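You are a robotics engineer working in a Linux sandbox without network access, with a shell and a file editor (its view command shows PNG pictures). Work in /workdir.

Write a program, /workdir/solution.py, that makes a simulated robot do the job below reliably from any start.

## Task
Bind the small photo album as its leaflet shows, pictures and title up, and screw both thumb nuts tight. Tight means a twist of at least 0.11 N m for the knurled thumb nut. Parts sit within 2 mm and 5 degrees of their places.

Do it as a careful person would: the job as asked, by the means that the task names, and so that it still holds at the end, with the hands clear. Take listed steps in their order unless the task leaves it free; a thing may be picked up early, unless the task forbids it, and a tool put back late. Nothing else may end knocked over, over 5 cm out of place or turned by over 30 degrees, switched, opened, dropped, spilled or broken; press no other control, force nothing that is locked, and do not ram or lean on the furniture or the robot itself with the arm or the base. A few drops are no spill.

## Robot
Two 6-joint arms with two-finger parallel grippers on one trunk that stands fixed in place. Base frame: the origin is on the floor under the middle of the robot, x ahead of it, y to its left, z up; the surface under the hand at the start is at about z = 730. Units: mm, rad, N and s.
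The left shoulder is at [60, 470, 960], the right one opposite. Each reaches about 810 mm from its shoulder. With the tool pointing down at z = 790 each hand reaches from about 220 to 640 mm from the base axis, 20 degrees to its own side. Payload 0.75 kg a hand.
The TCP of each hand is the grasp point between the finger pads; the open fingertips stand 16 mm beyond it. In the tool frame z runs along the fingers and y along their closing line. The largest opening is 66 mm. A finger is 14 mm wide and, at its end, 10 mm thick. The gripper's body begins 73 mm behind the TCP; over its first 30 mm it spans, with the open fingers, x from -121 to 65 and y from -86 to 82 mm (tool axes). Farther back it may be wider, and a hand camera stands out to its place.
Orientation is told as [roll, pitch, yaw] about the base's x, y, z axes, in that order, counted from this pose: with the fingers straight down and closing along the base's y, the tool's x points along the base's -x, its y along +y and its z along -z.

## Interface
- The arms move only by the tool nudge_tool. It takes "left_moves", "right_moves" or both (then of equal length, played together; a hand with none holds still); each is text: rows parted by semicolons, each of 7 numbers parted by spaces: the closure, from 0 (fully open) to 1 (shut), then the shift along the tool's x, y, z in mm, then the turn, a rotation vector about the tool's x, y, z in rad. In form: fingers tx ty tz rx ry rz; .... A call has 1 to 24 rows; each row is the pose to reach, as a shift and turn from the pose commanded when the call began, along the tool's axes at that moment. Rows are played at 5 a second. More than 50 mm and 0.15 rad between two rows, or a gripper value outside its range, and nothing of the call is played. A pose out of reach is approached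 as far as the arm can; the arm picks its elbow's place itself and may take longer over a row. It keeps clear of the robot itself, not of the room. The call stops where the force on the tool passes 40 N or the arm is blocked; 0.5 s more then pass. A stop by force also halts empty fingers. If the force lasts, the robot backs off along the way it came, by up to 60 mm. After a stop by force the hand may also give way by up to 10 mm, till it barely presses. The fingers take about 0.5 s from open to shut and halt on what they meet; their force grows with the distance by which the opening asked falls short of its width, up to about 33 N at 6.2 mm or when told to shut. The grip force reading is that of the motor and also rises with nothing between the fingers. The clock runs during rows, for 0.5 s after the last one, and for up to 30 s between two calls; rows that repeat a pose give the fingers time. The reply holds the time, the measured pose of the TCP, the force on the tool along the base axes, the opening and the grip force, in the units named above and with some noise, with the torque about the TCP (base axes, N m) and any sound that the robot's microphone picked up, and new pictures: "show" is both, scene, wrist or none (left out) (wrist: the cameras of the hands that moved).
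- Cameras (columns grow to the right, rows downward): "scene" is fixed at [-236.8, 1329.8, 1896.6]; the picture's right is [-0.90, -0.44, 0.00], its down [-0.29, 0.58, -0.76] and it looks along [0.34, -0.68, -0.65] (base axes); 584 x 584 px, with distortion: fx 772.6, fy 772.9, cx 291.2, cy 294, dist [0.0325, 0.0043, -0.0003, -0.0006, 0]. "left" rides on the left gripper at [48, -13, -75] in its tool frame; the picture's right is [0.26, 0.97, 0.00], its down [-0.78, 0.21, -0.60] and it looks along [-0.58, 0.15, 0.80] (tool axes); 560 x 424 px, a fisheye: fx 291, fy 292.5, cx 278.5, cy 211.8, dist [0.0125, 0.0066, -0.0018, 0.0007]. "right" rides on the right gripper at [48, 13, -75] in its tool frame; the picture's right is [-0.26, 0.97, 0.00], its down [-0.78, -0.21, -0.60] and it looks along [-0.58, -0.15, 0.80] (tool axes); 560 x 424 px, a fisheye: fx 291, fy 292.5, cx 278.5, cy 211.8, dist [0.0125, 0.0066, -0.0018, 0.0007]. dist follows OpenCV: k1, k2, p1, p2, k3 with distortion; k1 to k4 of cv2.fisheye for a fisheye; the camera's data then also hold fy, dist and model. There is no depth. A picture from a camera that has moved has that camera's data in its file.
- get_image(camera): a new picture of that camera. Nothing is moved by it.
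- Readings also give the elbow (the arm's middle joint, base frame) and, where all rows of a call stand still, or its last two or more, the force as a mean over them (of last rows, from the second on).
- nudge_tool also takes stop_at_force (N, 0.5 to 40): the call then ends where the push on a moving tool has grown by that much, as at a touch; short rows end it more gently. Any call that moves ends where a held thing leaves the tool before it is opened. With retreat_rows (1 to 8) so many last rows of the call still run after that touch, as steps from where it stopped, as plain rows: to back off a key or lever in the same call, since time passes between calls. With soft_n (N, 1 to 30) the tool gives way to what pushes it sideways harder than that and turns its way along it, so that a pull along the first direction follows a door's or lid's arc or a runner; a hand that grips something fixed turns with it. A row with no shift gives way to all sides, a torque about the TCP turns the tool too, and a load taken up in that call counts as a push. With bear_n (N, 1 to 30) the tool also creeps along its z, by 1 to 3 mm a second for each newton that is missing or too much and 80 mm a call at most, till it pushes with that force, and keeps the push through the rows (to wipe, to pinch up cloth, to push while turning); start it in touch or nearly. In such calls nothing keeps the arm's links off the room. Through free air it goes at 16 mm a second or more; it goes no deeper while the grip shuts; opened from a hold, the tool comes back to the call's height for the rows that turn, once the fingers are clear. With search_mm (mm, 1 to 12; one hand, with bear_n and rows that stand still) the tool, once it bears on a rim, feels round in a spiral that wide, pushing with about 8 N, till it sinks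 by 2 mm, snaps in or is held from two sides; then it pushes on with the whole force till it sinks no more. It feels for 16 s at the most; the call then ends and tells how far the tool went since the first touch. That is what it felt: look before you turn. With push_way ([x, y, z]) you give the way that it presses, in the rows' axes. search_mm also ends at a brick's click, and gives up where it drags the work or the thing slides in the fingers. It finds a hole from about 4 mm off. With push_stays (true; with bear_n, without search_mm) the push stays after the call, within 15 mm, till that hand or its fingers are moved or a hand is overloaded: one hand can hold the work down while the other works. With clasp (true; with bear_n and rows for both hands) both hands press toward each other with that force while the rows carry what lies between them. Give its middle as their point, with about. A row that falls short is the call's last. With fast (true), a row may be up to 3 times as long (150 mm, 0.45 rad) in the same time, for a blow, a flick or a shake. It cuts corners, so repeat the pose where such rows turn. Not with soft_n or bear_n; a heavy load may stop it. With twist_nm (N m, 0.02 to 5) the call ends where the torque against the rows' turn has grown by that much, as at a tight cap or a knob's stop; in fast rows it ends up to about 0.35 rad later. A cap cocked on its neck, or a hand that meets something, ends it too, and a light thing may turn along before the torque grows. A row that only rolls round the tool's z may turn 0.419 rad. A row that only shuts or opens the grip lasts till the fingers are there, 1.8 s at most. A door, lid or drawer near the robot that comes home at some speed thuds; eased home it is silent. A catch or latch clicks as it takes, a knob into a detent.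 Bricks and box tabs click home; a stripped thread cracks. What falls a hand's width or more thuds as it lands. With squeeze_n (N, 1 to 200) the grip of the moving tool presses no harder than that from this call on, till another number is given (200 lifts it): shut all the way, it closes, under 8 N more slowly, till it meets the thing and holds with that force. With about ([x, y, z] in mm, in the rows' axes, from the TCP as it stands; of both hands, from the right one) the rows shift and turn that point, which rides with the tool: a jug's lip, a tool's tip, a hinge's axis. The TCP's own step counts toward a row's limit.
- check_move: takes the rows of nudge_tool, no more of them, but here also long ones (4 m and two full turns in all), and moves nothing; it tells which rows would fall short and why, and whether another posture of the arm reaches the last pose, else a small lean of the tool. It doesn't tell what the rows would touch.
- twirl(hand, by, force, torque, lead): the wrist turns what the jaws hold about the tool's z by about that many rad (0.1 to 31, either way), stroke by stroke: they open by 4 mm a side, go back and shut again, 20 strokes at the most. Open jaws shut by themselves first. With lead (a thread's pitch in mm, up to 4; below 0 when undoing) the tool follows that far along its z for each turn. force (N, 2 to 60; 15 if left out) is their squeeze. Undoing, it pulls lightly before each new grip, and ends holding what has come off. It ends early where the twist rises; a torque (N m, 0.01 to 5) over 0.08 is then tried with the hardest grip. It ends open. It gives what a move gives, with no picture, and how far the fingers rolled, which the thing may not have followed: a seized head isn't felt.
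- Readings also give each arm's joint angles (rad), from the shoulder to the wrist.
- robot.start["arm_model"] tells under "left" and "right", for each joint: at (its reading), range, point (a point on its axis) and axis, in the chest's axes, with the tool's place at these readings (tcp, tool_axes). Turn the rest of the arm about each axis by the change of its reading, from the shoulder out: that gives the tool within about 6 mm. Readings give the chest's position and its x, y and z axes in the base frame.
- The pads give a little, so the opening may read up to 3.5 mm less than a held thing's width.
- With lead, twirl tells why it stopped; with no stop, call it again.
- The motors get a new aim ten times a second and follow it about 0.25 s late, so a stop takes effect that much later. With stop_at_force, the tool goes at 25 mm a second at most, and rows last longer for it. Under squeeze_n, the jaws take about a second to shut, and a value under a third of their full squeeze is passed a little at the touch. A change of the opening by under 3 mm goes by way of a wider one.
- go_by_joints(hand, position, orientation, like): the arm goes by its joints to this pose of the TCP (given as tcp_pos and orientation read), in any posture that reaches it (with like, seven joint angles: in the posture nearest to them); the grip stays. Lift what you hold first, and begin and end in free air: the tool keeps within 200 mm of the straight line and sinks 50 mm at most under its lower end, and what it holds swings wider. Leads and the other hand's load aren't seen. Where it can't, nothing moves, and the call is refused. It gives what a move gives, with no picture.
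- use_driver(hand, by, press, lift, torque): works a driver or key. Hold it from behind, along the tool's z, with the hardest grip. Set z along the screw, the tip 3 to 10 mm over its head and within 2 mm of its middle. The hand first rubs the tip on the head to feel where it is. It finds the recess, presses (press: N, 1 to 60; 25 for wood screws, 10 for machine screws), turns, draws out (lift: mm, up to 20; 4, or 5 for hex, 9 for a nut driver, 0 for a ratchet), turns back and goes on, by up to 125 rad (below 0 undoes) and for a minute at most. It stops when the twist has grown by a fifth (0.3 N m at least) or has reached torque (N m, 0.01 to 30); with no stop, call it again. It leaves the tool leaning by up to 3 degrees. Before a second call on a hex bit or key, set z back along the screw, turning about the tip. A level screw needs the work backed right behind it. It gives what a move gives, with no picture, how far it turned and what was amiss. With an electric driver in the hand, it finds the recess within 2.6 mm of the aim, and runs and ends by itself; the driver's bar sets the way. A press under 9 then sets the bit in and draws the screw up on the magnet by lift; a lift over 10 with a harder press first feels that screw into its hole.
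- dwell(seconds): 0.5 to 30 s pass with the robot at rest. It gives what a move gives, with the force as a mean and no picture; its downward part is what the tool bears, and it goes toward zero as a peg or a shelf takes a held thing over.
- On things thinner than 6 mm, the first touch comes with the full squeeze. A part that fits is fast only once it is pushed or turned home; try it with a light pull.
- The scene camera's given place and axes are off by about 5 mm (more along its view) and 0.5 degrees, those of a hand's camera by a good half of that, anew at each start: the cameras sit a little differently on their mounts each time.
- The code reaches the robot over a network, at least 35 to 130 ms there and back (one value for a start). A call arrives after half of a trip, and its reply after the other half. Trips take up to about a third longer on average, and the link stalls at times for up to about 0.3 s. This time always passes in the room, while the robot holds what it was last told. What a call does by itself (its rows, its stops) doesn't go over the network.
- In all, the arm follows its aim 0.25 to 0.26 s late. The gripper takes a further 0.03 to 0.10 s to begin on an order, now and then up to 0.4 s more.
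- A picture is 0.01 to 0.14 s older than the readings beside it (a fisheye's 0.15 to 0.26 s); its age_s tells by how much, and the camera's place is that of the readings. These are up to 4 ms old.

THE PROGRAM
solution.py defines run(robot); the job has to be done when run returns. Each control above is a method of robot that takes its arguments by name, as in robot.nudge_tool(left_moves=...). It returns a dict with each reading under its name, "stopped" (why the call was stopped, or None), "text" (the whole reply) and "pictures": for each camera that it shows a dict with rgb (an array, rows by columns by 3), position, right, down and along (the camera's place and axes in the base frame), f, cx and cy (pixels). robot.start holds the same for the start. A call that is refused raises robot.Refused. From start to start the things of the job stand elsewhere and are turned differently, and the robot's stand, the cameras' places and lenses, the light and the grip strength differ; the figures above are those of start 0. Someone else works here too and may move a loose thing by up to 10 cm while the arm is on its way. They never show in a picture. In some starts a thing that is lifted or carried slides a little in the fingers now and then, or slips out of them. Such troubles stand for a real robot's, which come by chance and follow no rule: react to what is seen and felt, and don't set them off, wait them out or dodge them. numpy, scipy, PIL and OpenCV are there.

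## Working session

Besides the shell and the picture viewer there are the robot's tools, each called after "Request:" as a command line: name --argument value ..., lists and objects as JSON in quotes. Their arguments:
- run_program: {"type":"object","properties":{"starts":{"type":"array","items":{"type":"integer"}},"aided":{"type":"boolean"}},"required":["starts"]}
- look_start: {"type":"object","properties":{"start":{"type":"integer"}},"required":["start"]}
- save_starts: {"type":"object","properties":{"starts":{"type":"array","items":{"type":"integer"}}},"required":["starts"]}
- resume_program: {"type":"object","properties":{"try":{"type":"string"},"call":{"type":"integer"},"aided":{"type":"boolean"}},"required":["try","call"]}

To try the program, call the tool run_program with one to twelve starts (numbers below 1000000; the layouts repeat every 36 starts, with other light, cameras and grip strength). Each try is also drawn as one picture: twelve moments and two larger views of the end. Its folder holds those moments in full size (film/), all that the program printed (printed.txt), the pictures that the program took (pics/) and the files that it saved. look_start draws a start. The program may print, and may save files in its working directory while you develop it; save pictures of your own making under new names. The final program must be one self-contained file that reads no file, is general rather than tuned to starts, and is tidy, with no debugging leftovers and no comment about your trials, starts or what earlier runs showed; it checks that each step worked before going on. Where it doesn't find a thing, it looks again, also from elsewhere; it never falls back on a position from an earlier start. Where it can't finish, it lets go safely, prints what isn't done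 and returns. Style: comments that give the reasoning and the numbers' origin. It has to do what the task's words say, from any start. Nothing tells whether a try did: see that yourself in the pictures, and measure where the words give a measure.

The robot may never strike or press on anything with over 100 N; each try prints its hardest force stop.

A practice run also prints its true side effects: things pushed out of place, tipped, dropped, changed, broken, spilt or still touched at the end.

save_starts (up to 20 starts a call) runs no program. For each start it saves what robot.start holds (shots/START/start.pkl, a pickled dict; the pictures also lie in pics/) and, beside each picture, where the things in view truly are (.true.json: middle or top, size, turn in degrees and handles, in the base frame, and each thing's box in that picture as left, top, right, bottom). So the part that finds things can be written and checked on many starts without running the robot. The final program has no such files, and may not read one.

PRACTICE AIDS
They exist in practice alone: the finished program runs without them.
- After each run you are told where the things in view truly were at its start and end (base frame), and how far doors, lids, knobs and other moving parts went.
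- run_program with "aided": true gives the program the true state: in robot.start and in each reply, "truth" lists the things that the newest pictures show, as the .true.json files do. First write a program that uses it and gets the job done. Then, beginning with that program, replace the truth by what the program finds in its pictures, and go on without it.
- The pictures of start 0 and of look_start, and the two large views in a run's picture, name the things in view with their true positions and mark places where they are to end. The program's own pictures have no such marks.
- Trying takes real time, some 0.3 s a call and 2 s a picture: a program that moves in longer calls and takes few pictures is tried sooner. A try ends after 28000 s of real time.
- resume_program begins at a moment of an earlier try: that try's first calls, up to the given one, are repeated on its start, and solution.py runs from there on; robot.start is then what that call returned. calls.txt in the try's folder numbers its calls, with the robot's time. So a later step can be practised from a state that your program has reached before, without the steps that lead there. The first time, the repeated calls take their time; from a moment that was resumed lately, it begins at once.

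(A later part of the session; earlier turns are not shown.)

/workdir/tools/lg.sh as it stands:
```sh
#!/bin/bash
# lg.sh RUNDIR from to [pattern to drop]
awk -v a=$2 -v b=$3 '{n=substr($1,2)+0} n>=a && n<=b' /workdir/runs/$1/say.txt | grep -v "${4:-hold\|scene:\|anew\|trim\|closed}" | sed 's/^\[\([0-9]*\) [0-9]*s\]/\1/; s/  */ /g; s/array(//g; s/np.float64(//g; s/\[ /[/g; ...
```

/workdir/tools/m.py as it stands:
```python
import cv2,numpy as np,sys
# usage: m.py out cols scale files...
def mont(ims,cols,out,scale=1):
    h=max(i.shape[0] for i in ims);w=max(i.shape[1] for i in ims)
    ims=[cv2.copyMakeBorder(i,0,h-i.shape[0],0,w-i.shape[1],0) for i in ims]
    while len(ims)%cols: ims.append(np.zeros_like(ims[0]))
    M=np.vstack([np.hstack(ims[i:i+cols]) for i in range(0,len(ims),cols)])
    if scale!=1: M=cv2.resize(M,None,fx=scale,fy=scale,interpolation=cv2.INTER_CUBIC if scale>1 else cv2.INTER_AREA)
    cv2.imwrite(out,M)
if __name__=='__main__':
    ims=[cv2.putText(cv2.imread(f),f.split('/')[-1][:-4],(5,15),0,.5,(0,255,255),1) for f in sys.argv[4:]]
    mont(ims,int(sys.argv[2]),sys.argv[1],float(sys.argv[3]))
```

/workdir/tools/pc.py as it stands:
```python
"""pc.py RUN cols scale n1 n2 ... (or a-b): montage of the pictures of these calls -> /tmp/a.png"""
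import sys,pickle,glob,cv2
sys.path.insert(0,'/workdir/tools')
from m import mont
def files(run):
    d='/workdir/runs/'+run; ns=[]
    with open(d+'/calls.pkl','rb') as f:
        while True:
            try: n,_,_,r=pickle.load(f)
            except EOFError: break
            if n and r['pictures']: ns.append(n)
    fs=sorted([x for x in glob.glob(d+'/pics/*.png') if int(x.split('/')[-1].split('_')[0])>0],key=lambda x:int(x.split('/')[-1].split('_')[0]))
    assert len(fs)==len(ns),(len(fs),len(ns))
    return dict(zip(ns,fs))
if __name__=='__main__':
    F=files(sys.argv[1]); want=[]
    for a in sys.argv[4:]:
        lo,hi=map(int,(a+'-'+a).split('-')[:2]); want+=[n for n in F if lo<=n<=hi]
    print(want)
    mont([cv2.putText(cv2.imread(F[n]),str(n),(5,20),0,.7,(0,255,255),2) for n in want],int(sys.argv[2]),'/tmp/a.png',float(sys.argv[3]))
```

```bash
cd /workdir && W=200 tools/lg.sh 023_start24 54 420 'trim\|over\|  in\|DONE\|scene\|anew' | head -70
```

```text
54 calibrated 72 misfit [2.65 6.3 15.34] [339.8 100.1 744.5 0. -0. -89.9]
56 PLAN Grasp blue page left cost 7.9 at [534.1 238.7 741.1 -3.3 -3.4 90.4] n361 off 45 tilt 2 ask 0 lift 6.9 direct
68 down [1. -2.1 -1.3 0.6 0.7 0.6]
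69 closed 34.0 [-0.1 0.3 -0.8 -0.1 0.4 0.3]
71 hold [-0.5 -2.9 1. 0.8 -0.3 -0.4] n104 0.69 34.0
76 hold [-0. 0. 0.1 -0. -0.1 0.] n101 0.67 34.0
79 hold [-0.1 0. -0.2 -0.3 0.1 -0.] n102 0.68 34.0
84 ! nudge_tool stopped in row 6 (left hand): the held thing left the tool
84 SETBACK the left hand was stopped in row 6 (left hand): the held thing left the tool
95 PLAN Grasp blue page left cost 1.1 at [341. 99.8 767.5 24.1 -4.7 -90.8] n392 off 5 tilt 0 ask -0 lift 0.0 direct
105 down [-0.4 0.7 -1. -0. -0.1 -0.1]
106 closed 57.1 [-0.8 1.7 -0.5 -0.1 -0.3 -1.]
108 hold [0.7 0.1 -0.4 -0.1 -0.1 -0.1] n109 0.73 57.1
112 hold [-0. 0.1 -0.1 -0.1 0. 0.1] n108 0.72 57.1
115 hold [-0. -0. 0. 0.1 -0.1 -0.] n107 0.72 57.1
119 hold [0.1 0. 0.9 0.9 -7.4 0.1] n105 0.70 57.0
121 lay down [536.5 195.5 746. 0. -0. -165.]
124 hold [0. 0. 0. 0.2 -0.1 0.] n108 0.72 57.0
130 PLAN Grasp spacer left cost 0.0 at [369.3 31.7 789.1 -8.6 24.1 158.2] n81 off 15 tilt -1 ask -9 lift 0.0 
137 unseen
140 PLAN Grasp blue page left cost 0.2 at [536.5 195.5 746. 0. -0. -165.] n256 off 5 tilt 5 ask 0 lift 0.0 direct
151 down [0.4 1.6 1.8 0. 0.6 -0.2]
152 closed 57.3 [0.5 1.3 2.6 0.2 0.5 -0.7]
154 hold [-0.7 -0.3 0.1 -0.5 -0.4 -0.] n109 0.74 57.3
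158 hold [-0. 0.1 -0.2 -0.3 0.2 0.] n103 0.70 57.3
161 hold [0.1 -0.1 0.1 0.1 -0.2 -0.] n106 0.72 57.3
169 hold [-0.4 0.1 -0.4 0.7 -2.7 0.2] n110 0.75 57.3
173 hold [0. 0. 0. -0.1 -0.2 0.] n105 0.72 57.3
178 hold [0. -0. -0.1 0.4 -3.2 -0.1] n108 0.73 57.3
182 hold [-0.3 -0. -0.1 1.1 -0.4 -0.1] n90 0.80 57.3
186 hold [0. 0. -0.2 0.3 -3.8 0.] n89 0.81 57.3
188 lay down [536.5 219.5 746. 0. -0. -150.]
191 hold [0.2 -0. 0.1 0.3 -0.1 -0.] n90 0.82 57.3
197 PLAN Grasp blue page left cost 0.3 at [536.5 219.5 746. 0. -0. -150.] n255 off 5 tilt -5 ask 0 lift 0.0 direct
205 PLAN Grasp spacer left cost 0.4 at [489.2 180.9 752.1 -12.9 0.8 98.1] n103 off 35 tilt -6 ask 13 lift 1.6 
214 PLAN Grasp blue page left cost 0.1 at [536.5 215.1 748.6 1.2 -0.4 -150.1] n279 off 15 tilt -5 ask -0 lift 0.0 direct
227 down [-1.1 -0.3 -1.4 0. -0.3 0.]
228 closed 56.9 [-1. 0.3 -1.1 -0.2 -0.2 -0.1]
230 hold [-0.3 0.2 0.5 0. 0. -0.1] n111 0.71 56.9
234 hold [0.1 0. -0.1 -0. 0.1 0.] n111 0.71 56.9
237 hold [-0. -0. 0. -0. 0. 0.] n113 0.72 56.9
241 hold [0.1 0. 1.4 1. -5.4 0.1] n113 0.72 56.9
245 hold [-0. 0. 0.1 0.1 -0.2 0.] n114 0.73 56.9
250 hold [-0. -0. 1.2 0.7 -4.8 0.] n113 0.71 56.9
254 hold [-0. 0. 0.1 0.3 -0.2 -0.] n111 0.70 56.9
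262 hold [0. 0. 1.9 -0.2 -6.1 0.] n108 0.73 56.9
266 hold [-0. 0. 0.1 0.4 -0.1 0.] n107 0.73 56.9
274 hold [0. 0. 1.3 -0.2 -4.3 0.1] n108 0.75 56.9
278 hold [-0. 0. 0.1 0.2 -0.2 0.] n108 0.75 56.9
282 hold [0. 0. 1.6 -0.1 -5.2 0.1] n106 0.76 56.9
284 lay down [610.5 251.5 746.5 0. -0. -150.]
287 hold [0. -0. 0.2 0.6 -0.1 0.] n100 0.72 56.9
293 PLAN Grasp blue page left cost 0.6 at [610.5 251.5 746.5 0. -0. -150.] n288 off 25 tilt 5 ask 0 lift 2.0 direct
301 PLAN Grasp spacer left cost 0.3 at [563.3 213.9 750.9 -1.3 2.9 99.5] n81 off 25 tilt -18 ask 1 lift 1.3 
308 PLAN Grasp blue page left cost 0.6 at [611.6 249.4 748.2 2. 0.2 -149.7] n116 off 5 tilt -5 ask -0 lift 0.0 direct
321 down [-0.7 -2.6 2. 0.2 -0. -0.1]
322 closed 56.8 [-0.7 -2.7 2.3 0.2 -0.1 -0.]
324 hold [0.3 0.2 -0.4 0.1 -0.4 0.7] n103 0.70 56.8
328 hold [0.1 -0. -0. 0. -0.1 -0.] n102 0.69 56.8
331 hold [-0. 0. 0. -0.1 0.1 0.] n107 0.72 56.8
336 hold [0. -0. 0.5 -0.2 -3.4 -0.] n103 0.69 56.8
340 hold [0. 0. 0. 0. -0.1 -0.] n105 0.71 56.8
346 hold [-0. -0. 0.5 0.1 -2.9 -0.] n103 0.69 56.8
350 hold [-0. 0. 0. -0. -0.1 -0.] n104 0.70 56.8
358 hold [0.1 -0. 0.6 -0.3 -5.7 -0.1] n105 0.69 56.8
362 hold [0. -0. 0. -0.1 -0.1 -0.1] n105 0.70 56.8
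367 hold [-0.1 -0. 0.3 0.3 -1.1 0.1] n104 0.71 56.8
371 hold [0. 0. 0.1 -0. -0.6 -0.] n105 0.72 56.8
376 hold [0. -0. 0.4 0.1 -1.9 -0.] n100 0.72 56.8
378 lay down [447.2 219.3 746. 0. -0. -28.5]
```

```bash
cd /workdir && W=400 tools/lg.sh 023_start24 0 200 'hold\|anew\|closed\|down \[' | head -40; python tools/pc.py 023_start24 3 0.8 76-97 158-178
```

```text
16 calibrated 25 misfit [2.1 3.99 9.99] [338.4 100.7 744.2 0. 0.1 -90.2]
42 calibrated 61 misfit [2.4 8.77 14.94] [339.7 101.4 744.2 0. -0. -89.8]
54 calibrated 72 misfit [2.65 6.3 15.34] [339.8 100.1 744.5 0. -0. -89.9]
54 scene: blu [534, 239, 741, -3, -3, 90] n361; spa [315, 396, 747, -5, 1, 84] n288; spa [282, 477, 741, -1, 8, 87] n286; spa [526, 298, 746, -4, 0, 160] n251; spa [402, 387, 745, 0, 2, 84] n187; ora [402, -83, 739, 0, -6, 3] n474; yel [424, 432, 747, 2, -10, 160] n303; gre [530, 17, 748, 0, 0, -1] n507; fro [534, 107, 747, -1, 0, -2] n522; thu [636, -108, 731, -2, -2, 0] n115; thu [304, -131, 730
56 PLAN Grasp blue page left cost 7.9 at [534.1 238.7 741.1 -3.3 -3.4 90.4] n361 off 45 tilt 2 ask 0 lift 6.9 direct
67 trim 2 worst 0.86
83 trim 4 worst 0.29
83 over [0.3 0.1 2.6 0. 0.3 0.]
84 ! nudge_tool stopped in row 6 (left hand): the held thing left the tool
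84 SETBACK the left hand was stopped in row 6 (left hand): the held thing left the tool
95 scene: blu [341, 100, 768, 24, -5, -91] n392; spa [370, 32, 788, -8, 24, 158] n118; spa [315, 396, 747, -5, 1, 84] n288; spa [282, 477, 741, -1, 8, 87] n286; spa [402, 387, 745, 0, 2, 84] n187; ora [402, -82, 741, 1, -6, 3] n474; yel [424, 432, 747, 2, -10, 160] n303; gre [528, 19, 748, 2, 0, -1] n507; fro [528, 108, 748, 0, 1, 0] n295; thu [637, -108, 732, -1, -1, 0] n115; thu [304, -131, 731,
95 PLAN Grasp blue page left cost 1.1 at [341. 99.8 767.5 24.1 -4.7 -90.8] n392 off 5 tilt 0 ask -0 lift 0.0 direct
104 trim 0 worst 0.41
117 trim 2 worst 0.16
117 over [0.1 0.1 3.2 0.2 0.1 -0.]
119 in [0.6 0.7 -6.9 1.2 -7.4 0.] [-14.23 1.32] lift 1.7
130 PLAN Grasp spacer left cost 0.0 at [369.3 31.7 789.1 -8.6 24.1 158.2] n81 off 15 tilt -1 ask -9 lift 0.0 
137 unseen
140 PLAN Grasp blue page left cost 0.2 at [536.5 195.5 746. 0. -0. -165.] n256 off 5 tilt 5 ask 0 lift 0.0 direct
150 trim 0 worst 0.30
167 trim 6 worst 0.82
167 over [0.3 0.5 1.9 -0.2 -0.4 -0.2]
169 in [-0.2 1.7 -3.3 0.8 -3. 0.] [-6.12 0.18] lift 5.6
176 trim 3 worst 0.56
176 over [0.6 -0.1 5.3 -0.7 0.1 0.1]
178 in [-0. 1.4 -3.1 0.1 -3. 0.1] [-6.26 0.09] lift 5.7
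184 trim 2 worst 0.44
184 over [-1.7 -0.3 4.5 -0.4 0. 0.1]
186 in [-0.6 0.2 -3.5 -0. -4.1 0.2] [-7.8 0.82] lift 6.2
197 PLAN Grasp blue page left cost 0.3 at [536.5 219.5 746. 0. -0. -150.] n255 off 5 tilt -5 ask 0 lift 0.0 direct
[76, 79, 91, 93, 95, 158, 161, 169, 173, 178]
```

View /tmp/a.png

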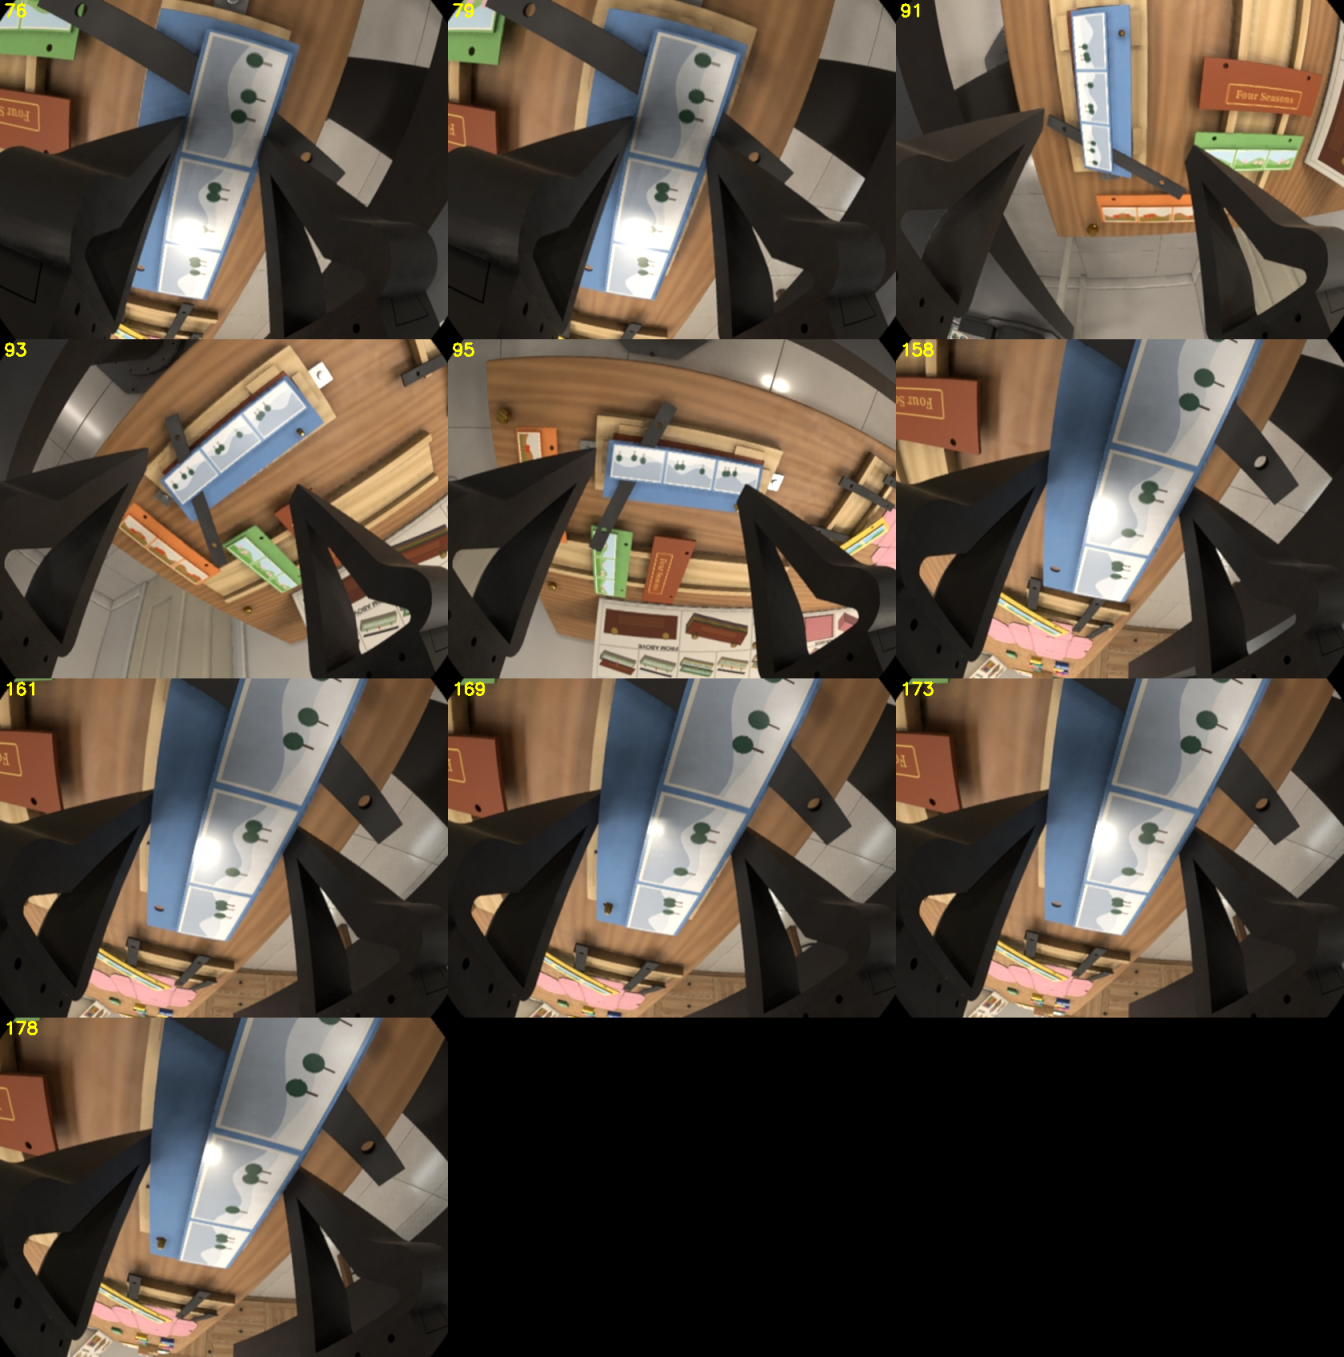

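```bash
cd /workdir; wc -l src/*.py; cat build.py; ls runs | tail -30
```

```text
    85 src/a_geometry.py
   123 src/b_kinematics.py
   189 src/c_camera.py
   143 src/d_shapes.py
   236 src/e_fitting.py
    67 src/f_calibration.py
   225 src/g_arm.py
   316 src/h_scene.py
   303 src/i_planning.py
   103 src/j_survey.py
   389 src/k_job.py
    99 src/y_dbg.py
  2278 total
"""build.py [final] [extra.py]: concatenate src/*.py into solution.py; 'final' strips lines ending '# dbg' and dbg files."""
import glob,sys
final='final' in sys.argv
parts=[open(f).read().strip('\n') for f in sorted(glob.glob('/workdir/src/*.py')) if not(final and 'dbg' in f)]
parts+=[open(f).read() for f in sys.argv[1:] if f.endswith('.py')]
s='\n\n\n'.join(parts)+'\n'
if final: s=''.join(l for l in s.splitlines(True) if not l.rstrip().endswith('# dbg'))
open('/workdir/'+('lib.py' if 'lib' in sys.argv else 'solution.py'),'w').write(s)
007_start8
008_start3
009_start0
010_start0
011_start0
012_start0
013_start0
014_start0
015_start0
016_start0
017_start7
018_start7
019_start4
020_start10
020_start11
020_start3
020_start6
021_start6
022_start10
022_start11
022_start3
022_start6
023_start10
023_start16
023_start2
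023_start23
023_start24
023_start28
023_start35
023_start7
```

```bash
cd /workdir; cat src/k_job.py
```

```text
# ------------------------------------------------------------------------------------- the job

# Where to aim, relative to the posts, when a part has met their tips instead of going on.
RETRIES = [(0, 0), (0, 0), (0, 1.6), (0, -1.6), (1.6, 0), (-1.6, 0)]
EMPTY = 0.6         # an opening; the thinnest part, a page's board, holds the fingers wider apart
STROKE = 2.85       # the last joint tightens from this reading to its negative; its range is 3.14
TWIST = 0.15        # N m: the 0.11 that is asked for, and a third more


class Job(Hands):
    """Does one step after another, each chosen by what the pictures show at that time."""

    def __init__(self, robot):
        super().__init__(robot)
        self.scene, self.failures, self.searches = None, [], 0
        self.part, self.hold = None, None       # what is in the hand, and how
        self.low_edge = 1       # which of its long edges, by its own y, was nearer the fingertips

    @property
    def done(self):
        return self.scene is not None and sum(self.scene.nutted.values()) == 2

    def step(self):
        if self.scene is None:
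            self.scene = self.survey()
            tell(self.scene, self.arms)  # dbg
        for x, tight in self.scene.nutted.items():
            if not tight:
                return self.screw(x)
        for part in self.scene.parts:
            if self.scene.is_threaded(part.shape, part.pose):
                return self.accept(part)
        plan = choose(self.scene, self.arms, self.failures)
        if plan is None:
            self.searches += 1
            say('search for', self.scene.next_shape.name)  # dbg
            self.search(self.scene, self.searches)
            tell(self.scene)  # dbg
            return
        plan = self.approach(plan)
        if isinstance(plan, Pull):
            self.pull(plan)
        elif plan:
            self.take(plan)
            if not (plan.wanted and self.seat()):
                self.lay_down()

    def approach(self, plan):
        """Looks at a part from close by. Returns the plan as it then stands, if it still holds."""
        self.use(plan.arm)
        say('PLAN', describe(plan))  # dbg
        self.arm.grip(FULL_OPENING)
        height = max(40, Relief(self.scene, None).lift(plan.tool[None], FRONT_COVER)[0] + 15)
        self.arm.travel(backed(plan.tool, height + 55))
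        views = [self.arm.look()]
        self.arm.glide(backed(plan.tool, height))
        views.append(self.arm.look())
        self.scene.update(views)
        if not plan.part.seen:      # it may have been moved between the two pictures
            say('  unseen')  # dbg
            self.arm.glide(backed(plan.tool, height + 55))
            self.scene.update([views[1], self.arm.look()])
            self.arm.glide(backed(plan.tool, height))
        anew = choose(self.scene, self.arms, self.failures, plan)
        say('  anew', describe(anew))  # dbg
        if anew is None or anew.arm is not plan.arm or anew.part is not plan.part:
            return None
        step = step_between(plan.tool, anew.tool)
        if np.linalg.norm(step[:3]) > 35 or np.linalg.norm(step[3:]) > 0.4:
            return None
        return anew

    def take(self, plan):
        arm, part, shape = self.arm, plan.part, plan.part.shape
        arm.grip(opening_for(shape))
        arm.glide(backed(plan.tool, 28), 10)
        arm.glide(backed(plan.tool, 14), 6)
        arm.trim(backed(plan.tool, 14), [(0, 0, FINGERTIP)], 0.9)
        self.failures.append(plan.tool)
        # Fingers that can't reach the full depth are pressed lightly on what is beneath them.
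        arm.sink(arm.tool[2, 3] - plan.tool[2, 3] + min(plan.lift, 3.0), 4)
        say('  down', sb(plan.tool, arm.tool))  # dbg
        arm.grip(0)
        say('  closed', arm.opening, sb(plan.tool, arm.tool))  # dbg
        if not EMPTY < arm.opening < shape.width + 3:
            raise Setback(f"the fingers missed the {shape.name}")
        self.part, self.hold = part, centred(shape, inverse(arm.tool) @ part.pose, arm.opening)
        self.low_edge = np.sign(part.pose[:3, 1] @ arm.tool[:3, 2])
        arm.glide(backed(arm.tool, 45), 8)
        self.measure_hold()
        self.failures.pop()
        self.scene.ground.free[self.scene.ground.cells(carry(part.pose, shape.top(2, 6)))] = 1

    def may_hold(self, shape):
        """Whether the opening suits a part; a page may be held by its photos, 36 mm wide."""
        least = 30 if shape.is_page else shape.width - 5
        return least < self.arm.opening < shape.width + 3

    def measure_hold(self):
        """Measures how the part sits in the fingers; it may have slid or pitched in them."""
        arm, shape = self.arm, self.part.shape
        view = arm.look()
        if not self.may_hold(shape):
            raise Setback(f"the {shape.name} has slipped")
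        roll = 0.005 if shape is SPACER_STRIP else 0.06     # a spacer is too narrow to show it
        doubts = [spread(3, 1, 2, roll, 0.06, 0.015), spread(10, 2, 6, 2.5 * roll, 0.25, 0.03)]
        if shape is NUT:
            doubts = [spread(2, 0.5, 1, 0.01, 0.01, 0.01), spread(4, 0.5, 3, 0.01, 0.01, 0.01)]
        for doubt in doubts:
            fit = Fit(shape, [view], arm.tool @ self.hold, doubt)
            say('  hold', sb(self.hold, inverse(arm.tool) @ fit.pose), 'n%d %.2f' % (fit.support, fit.share), arm.opening)  # dbg
            if believable(fit) and fit.share > 0.5:
                break
        if believable(fit):
            self.hold = inverse(arm.tool) @ fit.pose
        elif shape is not NUT:      # the fingers hide most of a nut
            raise Setback(f"the {shape.name} isn't to be seen in the fingers")

    def let_go(self, place):
        """Opens the fingers and draws back; the part is taken to lie at this pose."""
        arm, part = self.arm, self.part
        arm.relax()
        arm.grip(opening_for(part.shape))
        self.part = None
        part.put_at(place)
        arm.glide(backed(arm.tool, 50), 8)
        arm.grip(FULL_OPENING)
        return part

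    def seat(self):
        """Puts the held part in its place. Returns False if it can't be done with this hold."""
        plan = plan_seating(self.scene, self.arm, self.part, self.hold)
        if plan is None:
            return False
        return (self.set_on_post if self.part.shape is NUT else self.thread)(plan[0])

    def holding(self, place, height, aside=(0, 0)):
        """The tool's pose that has the held part at a height over a place."""
        return pose((*aside, height)) @ place @ inverse(self.hold)

    def heights(self):
        """How far each hole of the held part is above its seat."""
        return self.scene.offsets(self.part.shape, self.arm.tool @ self.hold)[1]

    def thread(self, seat):
        """Lowers a leaf over both posts. It is on once it has sunk well below their tips."""
        arm, shape, tips = self.arm, self.part.shape, POST_TOP - self.scene.stack_height
        arm.travel(self.holding(seat, tips + 35))
        self.measure_hold()
        for aside in RETRIES:
            plan = plan_seating(self.scene, arm, self.part, self.hold, [seat])
            if plan is None:
                break
            arm.glide(self.holding(seat, tips + 15, aside), 7)
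            arm.glide(self.holding(seat, tips + 5, aside), 4)
            self.measure_hold()
            arm.trim(self.holding(seat, tips + 5, aside), carry(self.hold, shape.holes), 0.6)
            say('  over', sb(raised(seat, tips), arm.tool @ self.hold))  # dbg
            depth = np.clip(tips - plan[1], 7, 10)
            arm.sink(self.heights().mean() - tips + depth, 3)
            self.measure_hold()
            say('  in', sb(raised(seat, tips), arm.tool @ self.hold), self.heights() - tips, 'lift %.1f' % plan[1])  # dbg
            if self.heights().max() < tips - depth / 2:
                if self.heights().mean() > plan[1] + 2:
                    arm.glide(self.holding(seat, plan[1]), 4, free=False)
                self.inspect(self.let_go(seat))
                return True
            arm.glide(raised(arm.tool, 25), 6, free=False)
        arm.rise()
        return False

    def set_on_post(self, seat):
        """Lowers a nut onto its post, where it holds so that lifting it would lift the album.

        It sinks by only 3.5 mm, and a picture doesn't tell its height that well. So it is first
        touched down on the front cover, 35 mm from the post.
        """
        arm, scene = self.arm, self.scene
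        beside = seat.copy()
        beside[:3, 3] = carry(scene.jig, (0.45 * scene.free_post, 10, scene.stack_height))
        arm.travel(self.holding(beside, 30))
        for aside in RETRIES:
            self.measure_hold()
            arm.glide(self.holding(beside, 20), 8)
            arm.glide(self.holding(beside, 3), 4)
            if all(arm.press(5) > 1.0 for _ in range(5)):
                raise Setback("the nut doesn't meet the front cover")
            # The picture is sure only across its line of sight.
            nut = arm.tool @ self.hold
            sight = nut[:3, 3] - arm.kinematics.camera_pose(arm.joints)[:3, 3]
            say('  gauge %.1f' % (nut[2, 3] - beside[2, 3]))  # dbg
            self.hold = inverse(arm.tool) @ pose(sight * (beside - nut)[2, 3] / sight[2]) @ nut
            arm.glide(self.holding(beside, 28), 8)
            arm.glide(self.holding(seat, NUT_SINKS + 18, aside), 8)
            arm.glide(self.holding(seat, NUT_SINKS + 5, aside), 4)
            if arm.trim(self.holding(seat, NUT_SINKS + 5, aside), [self.hold[:3, 3]], 0.5) > 2:
                arm.glide(raised(arm.tool, 15), 6)
                continue
            say('  over', sb(seat, arm.tool @ self.hold))  # dbg
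            arm.sink(self.heights()[0], 3)
            any(arm.press(5) < 1.0 for _ in range(3))
            say('  in', sb(seat, arm.tool @ self.hold))  # dbg
            miss, height = scene.offsets(NUT, arm.tool @ self.hold)
            if miss[0] < 4 and height[0] < 0.6 * NUT_SINKS:
                self.let_go(seat)
                return True
            arm.glide(raised(arm.tool, 20), 6, free=False)
        arm.rise()
        return False

    def inspect(self, part):
        """Measures where a part that was just let go has come to lie."""
        views = [self.arm.look()]
        self.arm.glide(backed(self.arm.tool, 40))
        views.append(self.arm.look())
        fit = confirmed(part.shape, views, part.pose, spread(2, 2, 3, 0.04, 0.04, 0.02), part.shape is NUT)
        say('  PLACED', part.shape.name, fit and (sb(part.pose, fit.pose), round(fit.support), round(fit.share, 2)))  # dbg
        if fit:
            part.take_over(fit)
        else:
            self.scene.parts.remove(part)
            self.look_at(self.scene, part.middle)

    def accept(self, part):
        """Takes a part that is on the posts into the album."""
        scene = self.scene
        if part.shape is NUT:
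            scene.nutted[scene.free_post] = False
        else:
            if scene.offsets(part.shape, part.pose)[1].max() > 2.5:
                self.press_down(part)
            scene.stacked.append(part.shape)
        scene.parts.remove(part)
        self.failures.clear()
        self.searches = 0
        say('DONE', part.shape.name)  # dbg

    def upright_over(self, spot):
        """Takes the arm that best reaches a spot, and returns its tool's pose, fingertips there."""
        places = [tool_pose(*spot + (0, 0, FINGERTIP), yaw) for yaw in np.arange(8) * np.pi / 4]
        options = [(reach_costs(arm, place[None])[0] + 0.1 * (arm is not self.arm), arm, place)
                   for arm in self.arms for place in places if arm.reaches(place, raised(place, 60))]
        if not options:
            raise Setback("no hand reaches the posts")
        _, arm, place = min(options, key=lambda option: option[0])
        self.use(arm)
        return place

    def press_down(self, part):
        """Pushes a leaf that hangs on the posts down, beside the hole that is higher."""
        say('  press down', self.scene.offsets(part.shape, part.pose))  # dbg
        higher = max(part.shape.holes, key=lambda hole: carry(part.pose, hole)[2])
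        spot = carry(part.pose, higher * (0.6, 1, 1))
        place = self.upright_over(np.r_[spot[:2], JIG_TOP + self.scene.stack_height])
        self.arm.grip(0)
        self.arm.travel(raised(place, 45))
        self.arm.glide(raised(place, -2), 4, free=False)
        self.arm.glide(raised(place, 45), 10)

    def lay_down(self):
        """Lays the held part where it is out of the way and easy to take again."""
        arm, part = self.arm, self.part
        grasp = inverse(self.hold)
        if part.shape is NUT:       # as nearly upright as the hand can set it down
            grasp = (tool_pose(0, 0, NUT_HEAD + 1.5, 0, np.clip(tilt_of(grasp), TILTS[0], TILTS[-1]))
                     @ pose(-carry(self.hold, (0, 0, NUT_HEAD))))
        elif arm.opening < part.shape.height + 1:   # on its edge; leaning, it falls back as it lay
            grasp = (pose((0, self.low_edge * part.shape.width / 2, 2), (self.low_edge * 0.35, 0, 0))
                     @ inverse(centred(SPACER_STRIP, self.hold, 0)))
        place = plan_parking(self.scene, self.arms, arm, part, grasp)
        say('  lay down', place is not None and show(place))  # dbg
        if place is None:
            place, grasp = part.pose, inverse(self.hold)
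        arm.travel(backed(place @ grasp, 45))
        if part.shape is not NUT:
            with contextlib.suppress(Setback):      # if it can't be seen, it is laid down blindly
                self.measure_hold()
                grasp = inverse(self.hold)
        arm.glide(backed(place @ grasp, 14), 10)
        arm.glide(place @ grasp, 5, free=False)
        self.let_go(place).laid = True

    def pull(self, plan):
        arm = self.arm
        self.failures.append(plan.tool)
        arm.grip(0)
        # The fingers go in and out along their own length, under the edge of the robot's stand.
        arm.glide(plan.tool @ pose((0, 0, -40)), 10)
        arm.glide(plan.tool @ pose((0, 0, -12)), 8)
        arm.glide(raised(plan.tool, -1.5), 4, free=False)
        say('  hook', sb(plan.tool, arm.tool))  # dbg
        arm.glide(pose(plan.way) @ raised(plan.tool, -1.5), 6, free=False)
        arm.glide(pose(-0.15 * plan.way) @ raised(arm.tool, 8), 6, free=False)
        arm.glide(raised(arm.tool, 50))
        self.scene.parts.remove(plan.part)
        self.look_at(self.scene, plan.part.middle + plan.way / 2)

    def screw(self, x):
        """Runs a nut down its post, in strokes of the last joint alone, until it resists twice.

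        The arm stops a quarter of a second late, and meanwhile the fingers roll off a nut that is
        fast. So the strokes are slow, and slower still once the nut has resisted.
        """
        place = self.upright_over(self.scene.post(x)[:3, 3] - (0, 0, 1))
        arm, resisted = self.arm, False
        place = place @ pose(rotation=(0, 0, arm.joints_for(place)[5] * arm.kinematics.unscrews
                                       - STROKE))
        arm.grip(opening_for(NUT))
        arm.travel(raised(place, 30))
        for stroke in range(16):
            if np.linalg.norm((arm.tool - place)[:3, 3]) > 3:
                arm.glide(raised(place, 14), 6)
                arm.glide(raised(place, 1), 4)
            arm.trim(place, [(0, 0, FINGERTIP)], 0.6 if stroke == 0 or resisted else 1.2)
            arm.relax()
            arm.grip(0)
            if not self.may_hold(NUT):
                del self.scene.nutted[x]
                raise Setback("there is no nut on the post")
            before = arm.tool  # dbg
            if stroke % 8 == 0:     # a light push makes the thread catch
                arm.press(3)
            try:
                r = arm.roll(*((STROKE - 1.5, 0.07) if resisted else (-STROKE, 0.22)), twist_nm=TWIST)
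                resisted = False
                say('    ', stroke, 'free', (before - place)[:3, 3], (arm.tool - place)[:3, 3], r[arm.side + '_ft_torque'][2], r[arm.side + '_gripper_force'])  # dbg
            except Stopped as stop:
                turned = STROKE - arm.joints[5] * arm.kinematics.unscrews
                self.scene.nutted[x] = resisted and "torque" in str(stop) and turned < 0.45
                resisted = True
                say('    ', stroke, 'STOP', (before - place)[:3, 3], (arm.tool - place)[:3, 3], 'at %.2f' % (arm.joints[5] * arm.kinematics.unscrews))  # dbg
                arm.take_aim()
            arm.relax()
            arm.grip(opening_for(NUT))
            if self.scene.nutted[x]:
                return arm.glide(raised(arm.tool, 50), 8)
            if np.linalg.norm((arm.tool - place)[:2, 3]) > 3:
                arm.glide(raised(arm.tool, 20), 6)
            arm.roll(STROKE)
        raise Setback("the nut doesn't come tight")

    def recover(self):
        """After a setback: gets clear, lays down what is still held and looks at what has become."""
        arm, scene = self.arm, self.scene
        arm.take_aim()
        arm.grip(0 if self.part else min(FULL_OPENING, max(arm.opening + 8, opening_for(NUT))))
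        spot = carry(arm.tool, (0, 0, FINGERTIP))
        if self.part and arm.opening < EMPTY:
            scene.parts.remove(self.part)
            self.part = None
        elif self.part and scene.is_threaded(self.part.shape, arm.tool @ self.hold):
            self.let_go(arm.tool @ self.hold)
        arm.rise()
        if self.part:
            self.lay_down()
        elif scene:
            self.look_at(scene, spot)
            tell(scene)  # dbg


def centred(shape, hold, opening):
    """A hold as the jaws make it: they turn a part square and push it to their middle."""
    if shape is NUT:
        return pose((0, -carry(hold, (0, 0, NUT_HEAD))[1], 0)) @ hold
    side = np.sign(hold[1, 1])
    along = unit(hold[:3, 0] * (1, 0, 1))
    across = (0, side, 0) if shape is SPACER_STRIP else unit(hold[:3, 1] - hold[:3, 1] @ along * along)
    # A page that is held by its photos sits off the middle; the pads give by about 1.3 mm.
    aside = side * max(0.0, shape.width - opening - 1.3) / 2 * shape.is_page
    return pose((hold[0, 3], aside, hold[2, 3]),
                np.column_stack([along, across, np.cross(along, across)]))


def run(robot):
    robot = Tap(robot)  # dbg
    job, setbacks, shaken = Job(robot), 0, False
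    for _ in range(70):
        try:
            if shaken:
                job.recover()
            shaken = False
            job.step()
        except (Setback, robot.Refused) as setback:
            say('SETBACK', setback)  # dbg
            setbacks, shaken = setbacks + 1, True
        if job.done or setbacks > 8 or job.searches > 2:
            break
    job.arm.park()
    print(len(job.scene.stacked), job.scene.nutted, 'setbacks', setbacks, 'calls', robot.n, 'cpu %.0f' % time.process_time())  # dbg
```

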